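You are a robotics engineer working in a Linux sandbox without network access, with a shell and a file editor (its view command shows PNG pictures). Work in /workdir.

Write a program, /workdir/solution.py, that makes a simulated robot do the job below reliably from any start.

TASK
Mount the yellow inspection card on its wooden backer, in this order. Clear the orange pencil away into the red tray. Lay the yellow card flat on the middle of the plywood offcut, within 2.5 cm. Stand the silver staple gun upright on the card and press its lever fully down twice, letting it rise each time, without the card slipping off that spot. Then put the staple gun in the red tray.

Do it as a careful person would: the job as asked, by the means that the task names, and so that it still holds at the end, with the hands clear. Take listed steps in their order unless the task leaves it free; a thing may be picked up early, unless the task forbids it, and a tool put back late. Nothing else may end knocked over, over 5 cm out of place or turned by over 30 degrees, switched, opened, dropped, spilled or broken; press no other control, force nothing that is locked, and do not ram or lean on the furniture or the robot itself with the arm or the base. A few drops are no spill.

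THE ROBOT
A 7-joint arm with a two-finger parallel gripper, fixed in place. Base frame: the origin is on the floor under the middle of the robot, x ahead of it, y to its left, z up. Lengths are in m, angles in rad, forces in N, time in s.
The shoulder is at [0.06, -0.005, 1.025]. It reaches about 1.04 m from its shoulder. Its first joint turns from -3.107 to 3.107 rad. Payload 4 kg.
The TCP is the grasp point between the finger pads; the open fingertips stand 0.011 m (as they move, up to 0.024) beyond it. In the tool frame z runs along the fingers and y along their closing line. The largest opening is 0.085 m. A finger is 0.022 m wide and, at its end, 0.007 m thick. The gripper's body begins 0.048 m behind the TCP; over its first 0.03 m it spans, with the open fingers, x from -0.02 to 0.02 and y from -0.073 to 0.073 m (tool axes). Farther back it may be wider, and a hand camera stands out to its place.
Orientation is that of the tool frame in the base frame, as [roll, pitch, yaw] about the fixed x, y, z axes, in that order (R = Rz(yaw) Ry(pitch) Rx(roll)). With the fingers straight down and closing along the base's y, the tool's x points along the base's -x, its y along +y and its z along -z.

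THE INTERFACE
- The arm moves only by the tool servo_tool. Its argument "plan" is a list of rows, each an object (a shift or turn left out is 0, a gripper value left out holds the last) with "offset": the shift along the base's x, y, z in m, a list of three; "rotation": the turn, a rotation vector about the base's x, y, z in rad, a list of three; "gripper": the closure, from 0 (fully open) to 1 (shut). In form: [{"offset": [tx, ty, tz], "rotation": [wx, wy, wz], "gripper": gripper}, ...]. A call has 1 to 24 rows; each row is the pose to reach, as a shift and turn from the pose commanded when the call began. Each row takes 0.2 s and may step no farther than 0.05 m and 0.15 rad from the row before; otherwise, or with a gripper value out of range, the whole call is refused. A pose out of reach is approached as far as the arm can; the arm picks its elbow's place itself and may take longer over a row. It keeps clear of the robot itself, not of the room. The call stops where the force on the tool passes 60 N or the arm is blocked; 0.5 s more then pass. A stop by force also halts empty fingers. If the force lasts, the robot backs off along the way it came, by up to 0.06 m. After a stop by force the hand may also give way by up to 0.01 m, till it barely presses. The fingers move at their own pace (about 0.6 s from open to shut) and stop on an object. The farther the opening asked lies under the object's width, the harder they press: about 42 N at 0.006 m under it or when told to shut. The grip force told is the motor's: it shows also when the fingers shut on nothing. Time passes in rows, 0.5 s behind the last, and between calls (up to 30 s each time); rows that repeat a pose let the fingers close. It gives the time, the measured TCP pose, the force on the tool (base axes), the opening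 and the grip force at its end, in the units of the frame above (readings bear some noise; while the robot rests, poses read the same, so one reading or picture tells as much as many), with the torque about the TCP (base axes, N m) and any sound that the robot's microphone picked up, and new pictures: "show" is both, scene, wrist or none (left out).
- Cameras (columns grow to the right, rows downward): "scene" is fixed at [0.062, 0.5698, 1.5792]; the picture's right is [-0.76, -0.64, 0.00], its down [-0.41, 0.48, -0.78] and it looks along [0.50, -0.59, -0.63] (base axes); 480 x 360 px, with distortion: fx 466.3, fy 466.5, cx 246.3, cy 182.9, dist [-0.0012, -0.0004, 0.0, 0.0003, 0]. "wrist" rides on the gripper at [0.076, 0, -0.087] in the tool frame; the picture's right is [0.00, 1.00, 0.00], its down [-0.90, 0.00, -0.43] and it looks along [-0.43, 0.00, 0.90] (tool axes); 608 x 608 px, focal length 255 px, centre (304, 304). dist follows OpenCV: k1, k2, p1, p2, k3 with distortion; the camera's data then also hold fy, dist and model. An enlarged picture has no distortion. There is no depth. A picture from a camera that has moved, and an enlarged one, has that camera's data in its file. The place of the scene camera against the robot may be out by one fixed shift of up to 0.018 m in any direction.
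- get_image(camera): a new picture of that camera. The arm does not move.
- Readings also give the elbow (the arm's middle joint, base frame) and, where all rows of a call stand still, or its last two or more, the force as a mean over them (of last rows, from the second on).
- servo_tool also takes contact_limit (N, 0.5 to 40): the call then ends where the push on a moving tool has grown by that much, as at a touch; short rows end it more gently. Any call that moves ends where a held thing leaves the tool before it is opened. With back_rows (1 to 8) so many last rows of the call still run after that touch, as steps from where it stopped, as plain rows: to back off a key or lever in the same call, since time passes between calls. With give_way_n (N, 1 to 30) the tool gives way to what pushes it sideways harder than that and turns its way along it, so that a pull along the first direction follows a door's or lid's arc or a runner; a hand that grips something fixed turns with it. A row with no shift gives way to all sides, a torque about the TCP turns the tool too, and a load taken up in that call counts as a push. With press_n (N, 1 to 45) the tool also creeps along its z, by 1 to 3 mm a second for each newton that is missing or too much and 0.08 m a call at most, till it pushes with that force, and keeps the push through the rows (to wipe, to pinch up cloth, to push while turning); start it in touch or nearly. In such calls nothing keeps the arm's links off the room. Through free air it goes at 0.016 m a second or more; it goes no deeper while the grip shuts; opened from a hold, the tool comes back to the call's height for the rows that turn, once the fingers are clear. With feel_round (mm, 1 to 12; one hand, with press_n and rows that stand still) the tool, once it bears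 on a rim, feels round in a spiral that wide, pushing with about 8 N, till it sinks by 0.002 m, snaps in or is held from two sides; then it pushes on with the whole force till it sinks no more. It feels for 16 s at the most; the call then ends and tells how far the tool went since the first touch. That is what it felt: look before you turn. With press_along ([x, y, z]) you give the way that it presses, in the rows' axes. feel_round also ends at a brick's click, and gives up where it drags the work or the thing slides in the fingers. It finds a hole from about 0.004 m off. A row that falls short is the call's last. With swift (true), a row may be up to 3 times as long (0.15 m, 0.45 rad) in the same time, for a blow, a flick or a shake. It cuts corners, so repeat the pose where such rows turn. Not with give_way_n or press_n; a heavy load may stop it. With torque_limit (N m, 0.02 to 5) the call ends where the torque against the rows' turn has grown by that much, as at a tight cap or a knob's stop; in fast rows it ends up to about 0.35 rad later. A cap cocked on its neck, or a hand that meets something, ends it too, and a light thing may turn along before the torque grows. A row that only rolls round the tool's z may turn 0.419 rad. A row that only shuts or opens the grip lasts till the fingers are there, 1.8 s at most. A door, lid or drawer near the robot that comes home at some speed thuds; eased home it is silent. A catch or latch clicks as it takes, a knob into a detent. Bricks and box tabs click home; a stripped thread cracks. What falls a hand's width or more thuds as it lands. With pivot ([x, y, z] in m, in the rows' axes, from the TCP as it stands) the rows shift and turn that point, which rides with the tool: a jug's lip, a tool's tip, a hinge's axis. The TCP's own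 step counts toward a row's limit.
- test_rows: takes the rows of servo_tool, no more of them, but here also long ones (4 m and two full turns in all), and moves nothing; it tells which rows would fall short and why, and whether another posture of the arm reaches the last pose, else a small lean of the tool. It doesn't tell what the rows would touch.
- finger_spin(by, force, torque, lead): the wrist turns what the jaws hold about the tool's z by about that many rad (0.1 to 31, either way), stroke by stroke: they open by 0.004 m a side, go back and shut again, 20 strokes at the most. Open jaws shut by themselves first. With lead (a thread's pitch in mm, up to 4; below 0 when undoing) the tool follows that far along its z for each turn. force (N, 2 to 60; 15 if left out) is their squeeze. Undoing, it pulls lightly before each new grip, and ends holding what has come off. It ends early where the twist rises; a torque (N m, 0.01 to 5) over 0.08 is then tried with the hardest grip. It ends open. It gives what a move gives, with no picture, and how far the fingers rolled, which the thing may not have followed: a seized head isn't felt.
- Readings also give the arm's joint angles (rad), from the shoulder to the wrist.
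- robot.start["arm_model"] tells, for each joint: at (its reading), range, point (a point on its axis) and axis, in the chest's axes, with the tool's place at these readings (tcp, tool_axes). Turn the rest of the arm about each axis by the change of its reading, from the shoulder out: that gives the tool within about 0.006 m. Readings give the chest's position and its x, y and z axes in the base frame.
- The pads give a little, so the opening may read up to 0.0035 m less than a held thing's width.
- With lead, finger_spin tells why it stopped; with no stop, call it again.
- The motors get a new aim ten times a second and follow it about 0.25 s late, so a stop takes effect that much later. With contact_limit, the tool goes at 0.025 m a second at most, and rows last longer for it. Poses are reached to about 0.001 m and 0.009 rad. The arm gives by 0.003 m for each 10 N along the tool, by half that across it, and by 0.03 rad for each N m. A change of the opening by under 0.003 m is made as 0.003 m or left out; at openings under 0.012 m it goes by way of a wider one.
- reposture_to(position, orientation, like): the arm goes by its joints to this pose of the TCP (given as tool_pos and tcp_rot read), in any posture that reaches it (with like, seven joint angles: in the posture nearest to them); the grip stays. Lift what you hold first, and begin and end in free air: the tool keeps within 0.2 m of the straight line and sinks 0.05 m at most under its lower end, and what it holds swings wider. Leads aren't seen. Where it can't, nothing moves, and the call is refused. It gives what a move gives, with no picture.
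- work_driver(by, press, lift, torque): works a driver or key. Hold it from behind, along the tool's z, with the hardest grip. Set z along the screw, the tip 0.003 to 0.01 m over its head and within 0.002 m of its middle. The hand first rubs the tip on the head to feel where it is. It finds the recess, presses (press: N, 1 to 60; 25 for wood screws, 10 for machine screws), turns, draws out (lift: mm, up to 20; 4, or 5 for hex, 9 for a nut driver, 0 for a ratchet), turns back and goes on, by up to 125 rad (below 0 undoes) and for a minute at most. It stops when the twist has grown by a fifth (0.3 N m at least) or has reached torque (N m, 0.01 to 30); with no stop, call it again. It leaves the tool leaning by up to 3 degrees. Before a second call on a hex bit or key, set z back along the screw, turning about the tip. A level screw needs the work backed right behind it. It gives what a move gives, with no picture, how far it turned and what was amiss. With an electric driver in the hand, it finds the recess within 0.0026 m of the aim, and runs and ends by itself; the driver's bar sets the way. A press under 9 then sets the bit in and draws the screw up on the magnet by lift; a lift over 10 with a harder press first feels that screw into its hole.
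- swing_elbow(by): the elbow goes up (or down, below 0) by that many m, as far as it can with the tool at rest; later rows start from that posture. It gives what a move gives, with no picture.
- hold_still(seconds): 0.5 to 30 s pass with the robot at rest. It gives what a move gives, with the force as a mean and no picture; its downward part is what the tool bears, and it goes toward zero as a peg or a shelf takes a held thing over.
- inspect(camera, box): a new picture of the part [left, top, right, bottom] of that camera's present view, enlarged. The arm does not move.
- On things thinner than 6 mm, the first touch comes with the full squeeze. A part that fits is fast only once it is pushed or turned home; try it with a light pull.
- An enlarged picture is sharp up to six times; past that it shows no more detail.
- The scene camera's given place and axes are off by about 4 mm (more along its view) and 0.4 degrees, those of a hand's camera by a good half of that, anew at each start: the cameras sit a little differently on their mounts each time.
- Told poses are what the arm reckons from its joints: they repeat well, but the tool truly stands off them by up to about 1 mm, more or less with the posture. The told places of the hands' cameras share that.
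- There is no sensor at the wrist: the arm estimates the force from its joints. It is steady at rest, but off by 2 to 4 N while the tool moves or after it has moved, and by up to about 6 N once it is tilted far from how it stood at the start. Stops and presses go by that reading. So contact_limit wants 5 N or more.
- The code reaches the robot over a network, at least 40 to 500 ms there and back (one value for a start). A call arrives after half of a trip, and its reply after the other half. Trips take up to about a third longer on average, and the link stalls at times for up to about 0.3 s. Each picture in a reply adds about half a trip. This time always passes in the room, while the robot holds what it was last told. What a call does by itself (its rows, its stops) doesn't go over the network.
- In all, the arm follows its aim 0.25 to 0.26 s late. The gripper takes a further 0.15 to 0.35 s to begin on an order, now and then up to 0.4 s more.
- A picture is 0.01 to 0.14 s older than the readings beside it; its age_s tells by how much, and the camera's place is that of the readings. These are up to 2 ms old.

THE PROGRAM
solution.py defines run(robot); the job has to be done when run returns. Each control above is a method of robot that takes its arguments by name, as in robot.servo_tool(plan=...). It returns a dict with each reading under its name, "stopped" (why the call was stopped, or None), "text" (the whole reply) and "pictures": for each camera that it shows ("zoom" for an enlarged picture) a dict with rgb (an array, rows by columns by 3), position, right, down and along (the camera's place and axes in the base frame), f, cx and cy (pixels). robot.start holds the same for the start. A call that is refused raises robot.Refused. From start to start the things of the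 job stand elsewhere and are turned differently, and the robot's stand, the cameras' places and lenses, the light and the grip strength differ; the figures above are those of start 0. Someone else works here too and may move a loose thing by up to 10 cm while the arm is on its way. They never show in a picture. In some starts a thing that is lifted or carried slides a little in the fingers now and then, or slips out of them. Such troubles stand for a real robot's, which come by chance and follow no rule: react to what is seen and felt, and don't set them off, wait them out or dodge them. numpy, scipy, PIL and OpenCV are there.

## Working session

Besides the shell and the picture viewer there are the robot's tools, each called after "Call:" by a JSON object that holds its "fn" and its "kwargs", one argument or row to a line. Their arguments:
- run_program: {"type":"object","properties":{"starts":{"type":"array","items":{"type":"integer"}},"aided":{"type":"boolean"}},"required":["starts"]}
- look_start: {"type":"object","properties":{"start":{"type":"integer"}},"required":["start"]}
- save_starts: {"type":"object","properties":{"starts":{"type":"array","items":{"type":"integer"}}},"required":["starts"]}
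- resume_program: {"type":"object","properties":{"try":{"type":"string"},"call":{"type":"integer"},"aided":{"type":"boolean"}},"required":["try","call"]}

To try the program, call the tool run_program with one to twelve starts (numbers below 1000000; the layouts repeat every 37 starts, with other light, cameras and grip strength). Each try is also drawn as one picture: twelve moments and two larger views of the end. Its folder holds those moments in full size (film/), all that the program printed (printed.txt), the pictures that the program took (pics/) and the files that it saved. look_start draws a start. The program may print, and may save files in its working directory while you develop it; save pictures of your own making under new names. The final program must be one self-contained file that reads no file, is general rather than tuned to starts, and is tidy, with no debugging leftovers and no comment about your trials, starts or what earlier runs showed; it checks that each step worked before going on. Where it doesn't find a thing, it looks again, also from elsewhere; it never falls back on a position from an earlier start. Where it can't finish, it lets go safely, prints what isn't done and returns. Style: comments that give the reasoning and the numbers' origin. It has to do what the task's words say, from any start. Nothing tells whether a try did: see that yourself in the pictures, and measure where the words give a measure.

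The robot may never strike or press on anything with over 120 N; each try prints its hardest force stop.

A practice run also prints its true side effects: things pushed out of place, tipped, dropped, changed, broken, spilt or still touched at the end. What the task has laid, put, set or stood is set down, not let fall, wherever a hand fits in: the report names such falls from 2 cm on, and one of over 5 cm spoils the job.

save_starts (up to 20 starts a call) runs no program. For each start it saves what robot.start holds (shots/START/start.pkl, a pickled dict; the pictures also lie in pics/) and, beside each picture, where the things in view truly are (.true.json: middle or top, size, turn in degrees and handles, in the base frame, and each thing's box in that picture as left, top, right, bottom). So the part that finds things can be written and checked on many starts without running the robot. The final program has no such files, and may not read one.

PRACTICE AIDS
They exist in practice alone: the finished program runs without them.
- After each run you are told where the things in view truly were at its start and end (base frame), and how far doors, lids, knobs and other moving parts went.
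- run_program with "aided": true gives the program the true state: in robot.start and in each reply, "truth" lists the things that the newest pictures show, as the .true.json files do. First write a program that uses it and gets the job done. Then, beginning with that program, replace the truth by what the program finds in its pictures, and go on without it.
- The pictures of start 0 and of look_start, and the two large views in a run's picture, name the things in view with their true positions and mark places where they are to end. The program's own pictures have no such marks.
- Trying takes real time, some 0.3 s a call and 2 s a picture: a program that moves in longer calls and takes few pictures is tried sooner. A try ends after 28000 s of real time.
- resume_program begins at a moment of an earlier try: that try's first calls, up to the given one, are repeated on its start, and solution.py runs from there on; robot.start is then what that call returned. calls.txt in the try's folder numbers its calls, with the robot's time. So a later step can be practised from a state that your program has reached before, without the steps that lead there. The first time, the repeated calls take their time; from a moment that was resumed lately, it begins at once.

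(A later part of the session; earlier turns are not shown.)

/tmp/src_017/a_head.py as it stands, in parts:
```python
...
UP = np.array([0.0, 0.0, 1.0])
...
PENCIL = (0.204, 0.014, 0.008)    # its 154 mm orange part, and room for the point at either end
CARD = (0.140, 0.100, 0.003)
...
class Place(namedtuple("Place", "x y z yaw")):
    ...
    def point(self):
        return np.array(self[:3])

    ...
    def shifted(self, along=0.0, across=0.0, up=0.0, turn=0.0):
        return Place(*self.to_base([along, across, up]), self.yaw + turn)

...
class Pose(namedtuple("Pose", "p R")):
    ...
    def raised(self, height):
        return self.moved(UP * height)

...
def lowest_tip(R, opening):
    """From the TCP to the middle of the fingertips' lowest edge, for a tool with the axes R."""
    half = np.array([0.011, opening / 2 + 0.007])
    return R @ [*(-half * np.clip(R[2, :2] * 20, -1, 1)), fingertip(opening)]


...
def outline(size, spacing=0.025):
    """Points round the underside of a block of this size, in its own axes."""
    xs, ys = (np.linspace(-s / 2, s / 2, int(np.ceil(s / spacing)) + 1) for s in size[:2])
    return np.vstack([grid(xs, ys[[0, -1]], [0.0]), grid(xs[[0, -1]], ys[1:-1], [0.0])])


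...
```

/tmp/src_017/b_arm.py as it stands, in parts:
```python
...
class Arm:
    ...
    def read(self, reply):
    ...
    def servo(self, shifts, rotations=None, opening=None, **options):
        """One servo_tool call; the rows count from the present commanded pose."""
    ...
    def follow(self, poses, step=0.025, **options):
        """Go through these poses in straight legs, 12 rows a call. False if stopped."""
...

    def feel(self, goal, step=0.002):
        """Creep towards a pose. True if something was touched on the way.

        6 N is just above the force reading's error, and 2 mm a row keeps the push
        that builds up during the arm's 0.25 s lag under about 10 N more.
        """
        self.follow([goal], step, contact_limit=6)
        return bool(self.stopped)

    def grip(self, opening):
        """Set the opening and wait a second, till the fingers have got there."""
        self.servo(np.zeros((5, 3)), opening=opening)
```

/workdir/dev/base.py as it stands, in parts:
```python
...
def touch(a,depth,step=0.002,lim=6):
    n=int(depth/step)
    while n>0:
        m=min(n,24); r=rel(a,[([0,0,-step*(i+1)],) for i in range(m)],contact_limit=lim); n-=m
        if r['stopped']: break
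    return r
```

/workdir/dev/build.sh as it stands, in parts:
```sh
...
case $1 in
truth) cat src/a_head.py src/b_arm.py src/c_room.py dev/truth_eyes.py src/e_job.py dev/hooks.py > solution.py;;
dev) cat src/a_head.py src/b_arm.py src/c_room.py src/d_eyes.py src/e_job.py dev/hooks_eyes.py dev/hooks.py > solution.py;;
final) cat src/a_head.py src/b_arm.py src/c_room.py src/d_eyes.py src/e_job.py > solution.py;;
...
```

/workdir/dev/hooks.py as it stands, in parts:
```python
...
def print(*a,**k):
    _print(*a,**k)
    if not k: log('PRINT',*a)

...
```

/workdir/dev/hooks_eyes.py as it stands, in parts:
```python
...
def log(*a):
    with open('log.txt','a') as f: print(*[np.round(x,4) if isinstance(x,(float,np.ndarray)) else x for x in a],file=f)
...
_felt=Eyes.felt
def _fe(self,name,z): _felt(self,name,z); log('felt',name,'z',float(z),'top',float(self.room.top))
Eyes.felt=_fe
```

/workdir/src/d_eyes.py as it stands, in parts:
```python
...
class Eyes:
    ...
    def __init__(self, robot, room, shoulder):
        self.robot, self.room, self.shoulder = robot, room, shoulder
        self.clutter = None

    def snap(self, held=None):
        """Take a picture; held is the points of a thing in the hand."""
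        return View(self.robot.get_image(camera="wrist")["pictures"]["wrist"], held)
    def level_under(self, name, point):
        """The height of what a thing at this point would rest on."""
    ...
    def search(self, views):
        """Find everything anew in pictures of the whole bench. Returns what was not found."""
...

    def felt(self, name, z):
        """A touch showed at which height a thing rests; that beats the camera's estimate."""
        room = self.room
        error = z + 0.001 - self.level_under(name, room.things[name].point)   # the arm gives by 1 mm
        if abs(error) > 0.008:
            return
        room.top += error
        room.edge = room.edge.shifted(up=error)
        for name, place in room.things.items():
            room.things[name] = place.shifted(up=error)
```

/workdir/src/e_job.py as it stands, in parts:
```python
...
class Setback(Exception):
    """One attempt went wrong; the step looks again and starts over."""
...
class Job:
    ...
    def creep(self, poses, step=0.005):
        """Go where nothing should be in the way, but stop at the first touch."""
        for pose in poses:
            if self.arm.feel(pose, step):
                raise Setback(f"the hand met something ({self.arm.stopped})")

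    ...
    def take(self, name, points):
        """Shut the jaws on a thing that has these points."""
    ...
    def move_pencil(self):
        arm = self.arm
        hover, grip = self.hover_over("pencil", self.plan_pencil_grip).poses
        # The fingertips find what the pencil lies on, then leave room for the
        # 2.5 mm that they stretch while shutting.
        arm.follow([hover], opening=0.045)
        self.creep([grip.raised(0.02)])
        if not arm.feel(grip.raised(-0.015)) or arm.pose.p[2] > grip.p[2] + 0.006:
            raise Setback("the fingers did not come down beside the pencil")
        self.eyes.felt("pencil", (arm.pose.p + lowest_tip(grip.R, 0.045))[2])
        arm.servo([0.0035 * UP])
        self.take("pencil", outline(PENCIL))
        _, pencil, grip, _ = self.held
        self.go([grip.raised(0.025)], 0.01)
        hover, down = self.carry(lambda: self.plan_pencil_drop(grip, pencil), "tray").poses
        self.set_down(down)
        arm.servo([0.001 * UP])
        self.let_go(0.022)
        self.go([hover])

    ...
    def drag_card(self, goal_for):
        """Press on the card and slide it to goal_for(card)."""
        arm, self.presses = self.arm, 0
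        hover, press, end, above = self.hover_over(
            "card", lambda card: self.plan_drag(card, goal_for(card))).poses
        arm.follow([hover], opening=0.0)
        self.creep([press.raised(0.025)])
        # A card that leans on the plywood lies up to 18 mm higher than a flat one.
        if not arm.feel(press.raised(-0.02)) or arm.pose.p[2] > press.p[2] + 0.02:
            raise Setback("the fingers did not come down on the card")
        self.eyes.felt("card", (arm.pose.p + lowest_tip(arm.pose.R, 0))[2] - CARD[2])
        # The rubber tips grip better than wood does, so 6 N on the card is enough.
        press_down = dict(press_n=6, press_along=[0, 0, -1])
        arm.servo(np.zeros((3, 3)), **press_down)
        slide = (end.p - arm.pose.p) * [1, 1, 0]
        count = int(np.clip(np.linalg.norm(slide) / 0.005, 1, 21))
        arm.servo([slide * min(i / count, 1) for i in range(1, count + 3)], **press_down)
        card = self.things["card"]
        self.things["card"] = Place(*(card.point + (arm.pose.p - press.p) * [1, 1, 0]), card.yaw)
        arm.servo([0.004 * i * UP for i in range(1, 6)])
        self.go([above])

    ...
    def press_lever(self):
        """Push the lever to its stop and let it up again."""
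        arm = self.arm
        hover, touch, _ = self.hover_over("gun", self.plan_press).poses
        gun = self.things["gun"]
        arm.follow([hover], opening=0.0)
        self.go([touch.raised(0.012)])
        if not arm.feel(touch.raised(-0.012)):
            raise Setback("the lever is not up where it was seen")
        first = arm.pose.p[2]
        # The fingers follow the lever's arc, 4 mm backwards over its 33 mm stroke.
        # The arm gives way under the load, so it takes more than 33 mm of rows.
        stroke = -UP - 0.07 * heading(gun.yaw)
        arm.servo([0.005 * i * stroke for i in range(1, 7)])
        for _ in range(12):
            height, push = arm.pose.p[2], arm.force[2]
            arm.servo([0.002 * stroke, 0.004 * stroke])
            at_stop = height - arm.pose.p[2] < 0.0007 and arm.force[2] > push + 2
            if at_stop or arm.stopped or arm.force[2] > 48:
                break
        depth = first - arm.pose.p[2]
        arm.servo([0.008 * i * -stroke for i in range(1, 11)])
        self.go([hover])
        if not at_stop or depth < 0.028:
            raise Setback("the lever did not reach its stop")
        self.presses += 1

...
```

```bash
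cd /workdir; cat > dev/summ4.py <<'E'
import sys,glob,re
for r in sorted(glob.glob(f'runs/{sys.argv[1]}_start*')):
    L=open(r+'/log.txt').read().split('\n'); out=[]; want=None
    for l in L:
        if l.startswith('STEP'):
            st=l.split()[1]; want={'move_pencil':'pencil','move_card':'card','stand_gun_on_card':'gun','put_gun_away':'gun'}.get(st); armed=False
        if l.startswith('snap'): armed=' locate ' in l
        if want and armed and l.startswith(f'   {want} ok'):
            out.append(want+':'+l.split('moved')[1].split()[0]); want=None
    heard=[re.search(r"\['heard[^']*'\]",l).group(0)[8:40] for l in L if "['heard" in l]
    print(r[5:],' '.join(out),heard)
E
python3 dev/summ4.py '01[568]'; head -c 1500 runs/018_start207/calls.txt
```

```text
015_start100  [" click']", " thud']", " click']", " thud']"]
015_start101  [" click']", " thud']", " click']", " thud']"]
015_start103  [" click']", " click']", " thud']"]
015_start104  [" click']", " thud']", " click']", " thud']"]
016_start111 pencil:2 card:18 gun:8 gun:1 [" click']", " thud']", " click']", " thud']"]
016_start112 pencil:4 card:38 gun:1 gun:4 [" click']", " thud']", " click']", " thud']"]
016_start113 pencil:2 card:7 gun:1 gun:2 [" click']", " thud']", " click']", " thud']"]
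016_start114 pencil:4 card:16 gun:1 gun:2 [" click']", " thud']", " click']", " thud']"]
016_start115 pencil:1 card:19 gun:2 gun:4 [" click']", " thud']", " click']", " thud']"]
016_start116 pencil:2 card:18 gun:9 gun:1 [" click']", " thud']", " click']"]
016_start117 pencil:3 card:16 gun:2 gun:2 [" click']", " thud']", " click']", " thud']"]
016_start118 pencil:1 card:20 gun:1 gun:1 [" click']", " thud']", " click']", " thud']"]
018_start200 pencil:2 card:17 gun:2 gun:2 [" click']", " thud']", " click']", " thud']"]
018_start201 pencil:4 card:59 card:19 gun:2 gun:6 [" click']", " thud']", " click']", " thud']"]
018_start202 pencil:3 card:10 gun:1 gun:1 [" click']", " thud']", " click']", " thud']"]
018_start203 pencil:1 card:18 gun:2 gun:1 [" click']", " thud']", " click']", " thud']"]
018_start204 pencil:1 card:77 card:16 gun:1 gun:2 [" click']", " thud']", " click']", " thud']"]
018_start205 pencil:1 card:2 gun:2 gun:1 [" click']", " thud']", " click']", " thud']"]
018_start206 pencil:5 card:31 gun:1 gun:3 [" click']", " thud']", " click']", " thud']"]
018_start207 pencil:5 card:6 gun:1 gun:1 gun:3 [" click']", " thud']", " click']", " thud']"]
018_start208 pencil:2 pencil:1 pencil:1 pencil:1 pencil:1 pencil:2 []
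018_start209 pencil:2 card:18 gun:5 gun:3 [" click']", " thud']", " click']", " thud']"]
018_start210 pencil:1 card:20 gun:1 gun:2 [" click']", " thud']", " click']", " thud']"]
018_start211 pencil:3 card:17 gun:1 gun:4 [" click']", " thud']", " click']", " thud']"]
1 8.8 s reposture_to
2 9.1 s get_image
3 11.9 s reposture_to
4 12.2 s get_image
5 15.1 s reposture_to
6 15.4 s get_image
7 24.7 s servo_tool
8 27.9 s servo_tool
9 28.2 s get_image
10 32.8 s servo_tool
11 33.2 s get_image
12 37.6 s servo_tool
13 38.0 s get_image
14 42.7 s servo_tool
15 43.0 s get_image
16 47.8 s servo_tool
17 50.2 s servo_tool
18 50.5 s get_image
19 54.5 s servo_tool
20 54.9 s get_image
21 58.8 s servo_tool
22 60.3 s servo_tool
23 63.6 s servo_tool
24 65.8 s servo_tool
25 69.0 s servo_tool
26 70.9 s servo_tool
27 71.9 s servo_tool
28 72.2 s get_image
29 74.8 s servo_tool
30 75.1 s get_image
31 76.7 s servo_tool
32 80.8 s servo_tool
33 84.1 s servo_tool
34 85.7 s servo_tool
35 86.0 s get_image
36 89.5 s servo_tool
37 92.7 s servo_tool
38 94.0 s servo_tool
39 97.2 s servo_tool
40 98.7 s servo_tool
41 99.0 s get_image
42 100.2 s servo_tool
43 102.5 s servo_tool
44 104.2 s servo_tool
45 107.9 s servo_tool
46 109.9 s servo_tool
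47 112.4 s servo_tool
48 112.7 s get_image
49 117.5 s servo_tool
50 120.7 s servo_tool
51 121.0 s get_image
52 125.7 s servo_tool
53 126.0 s get_image
54 130.4 s servo_tool
55 133.6 s servo_tool
56 134.7 s servo_tool
57 137.9 s servo_tool
58 139.7 s servo_tool
59 141.1 s servo_tool
60 144.3 s servo_tool
61 146.1 s servo_tool
62 147.8 s servo_tool
63 150.2 s servo_tool
64 151.8 s swing_elbow
65 154.5 s servo_tool
66 154.8 s get_image
67 160.3 s servo_tool
68 161.9 s servo_tool
69 162.3 s get_image
70 166.7 s servo_tool
71 168.4 s servo_tool
7
```

```bash
cd /workdir; python3 - <<'E'
p='src/b_arm.py'; s=open(p).read()
old=s[s.index("    def feel(self"):s.index("    def grip(self")]
new='''    def feel(self, goal, step=0.002, springy=False):
        """Creep towards a pose. True if something was touched on the way.

        6 N is just above the force reading's error, and 2 mm a row keeps the push
        that builds up during the arm's 0.25 s lag under about 10 N more. A stop is
        only believed when it comes twice at one place, unless the thing is springy.
        """
        for again in range(6):
            start = self.pose.p
            self.follow([goal], min(step, 0.002) if again else step, contact_limit=6)
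            if not self.stopped:
                return False
            if springy or again and np.linalg.norm(self.pose.p - start) < 0.002:
                break
        return True

'''
s=s.replace(old,new); open(p,'w').write(s)

p='src/d_eyes.py'; s=open(p).read()
old=s[s.index("    def felt(self"):]
new='''    def felt(self, name, point):
        """A thing was felt to rest at this point; that beats the camera's idea of the bench's height."""
        room = self.room
        error = point[2] + 0.001 - self.level_under(name, point)    # the arm gives by 1 mm
        if abs(error) > self.top_doubt:
            return
        self.top_doubt = 0.005
        room.top += error
        room.edge = room.edge.shifted(up=error)
        for other, place in room.things.items():
            room.things[other] = place.shifted(up=error)

'''
s=s.replace(old,new)
s=s.replace('''        self.clutter = None

    def snap''','''        self.clutter = None
        self.top_doubt = 0.015    # by how much the bench's height may be off

    def snap''')
open(p,'w').write(s)

p='src/e_job.py'; s=open(p).read()
old=s[s.index("        self.creep([grip.raised(0.02)])\n        if not arm.feel(grip.raised(-0.015))"):s.index("        _, pencil, grip, _ = self.held\n")]
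new='''        self.creep([grip.raised(0.025)])
        if not arm.feel(grip.raised(-0.025)):
            raise Setback("nothing was felt under the pencil")
        ground = arm.pose.p + lowest_tip(grip.R, 0.045)
        self.things["pencil"] = self.things["pencil"]._replace(z=ground[2] + 0.001)
        arm.servo([0.0035 * UP])
        self.take("pencil", outline(PENCIL))
        self.eyes.felt("pencil", ground)
'''
s=s.replace(old,new)
s=s.replace('''        self.eyes.felt("card", (arm.pose.p + lowest_tip(arm.pose.R, 0))[2] - CARD[2])''','''        self.eyes.felt("card", arm.pose.p + lowest_tip(arm.pose.R, 0) - CARD[2] * UP)''')
s=s.replace("if not arm.feel(touch.raised(-0.012)):","if not arm.feel(touch.raised(-0.012), springy=True):")
s=s.replace('''        arm.servo([0.008 * i * -stroke for i in range(1, 11)])
''','''        arm.servo([0.003 * i * -stroke for i in range(1, 21)])    # eased up, so that it does not snap back
''')
open(p,'w').write(s)
p='dev/hooks_eyes.py'; s=open(p).read()
s=s.replace("log('felt',name,'z',float(z),","log('felt',name,'z',float(z[2]),"); open(p,'w').write(s)
E
dev/build.sh dev; cat > /tmp/m.py <<'E'
import pickle,glob,numpy as np,cv2
ims=[]
for r in ('018_start200','018_start202'):
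    fs=sorted(glob.glob(f'runs/{r}/x*.pkl'))
    row=[]
    for f in fs:
        d=pickle.load(open(f,'rb'))
        if d['tag'][0] in('before_pencil','down_pencil','before_card','shut_card','before_gun','shut_gun','down_gun'):
            im=cv2.resize(d['pic']['rgb'],(304,304),interpolation=cv2.INTER_AREA); cv2.putText(im,d['tag'][0],(3,15),0,0.5,(0,0,255),1); row.append(im)
    ims+=row[:10]
ims+=[np.zeros_like(ims[0])]*(-len(ims)%5)
cv2.imwrite('view/a.png',np.vstack([np.hstack(ims[i:i+5]) for i in range(0,len(ims),5)])[...,::-1])
E
python3 /tmp/m.py
```

```text
(no output)
```

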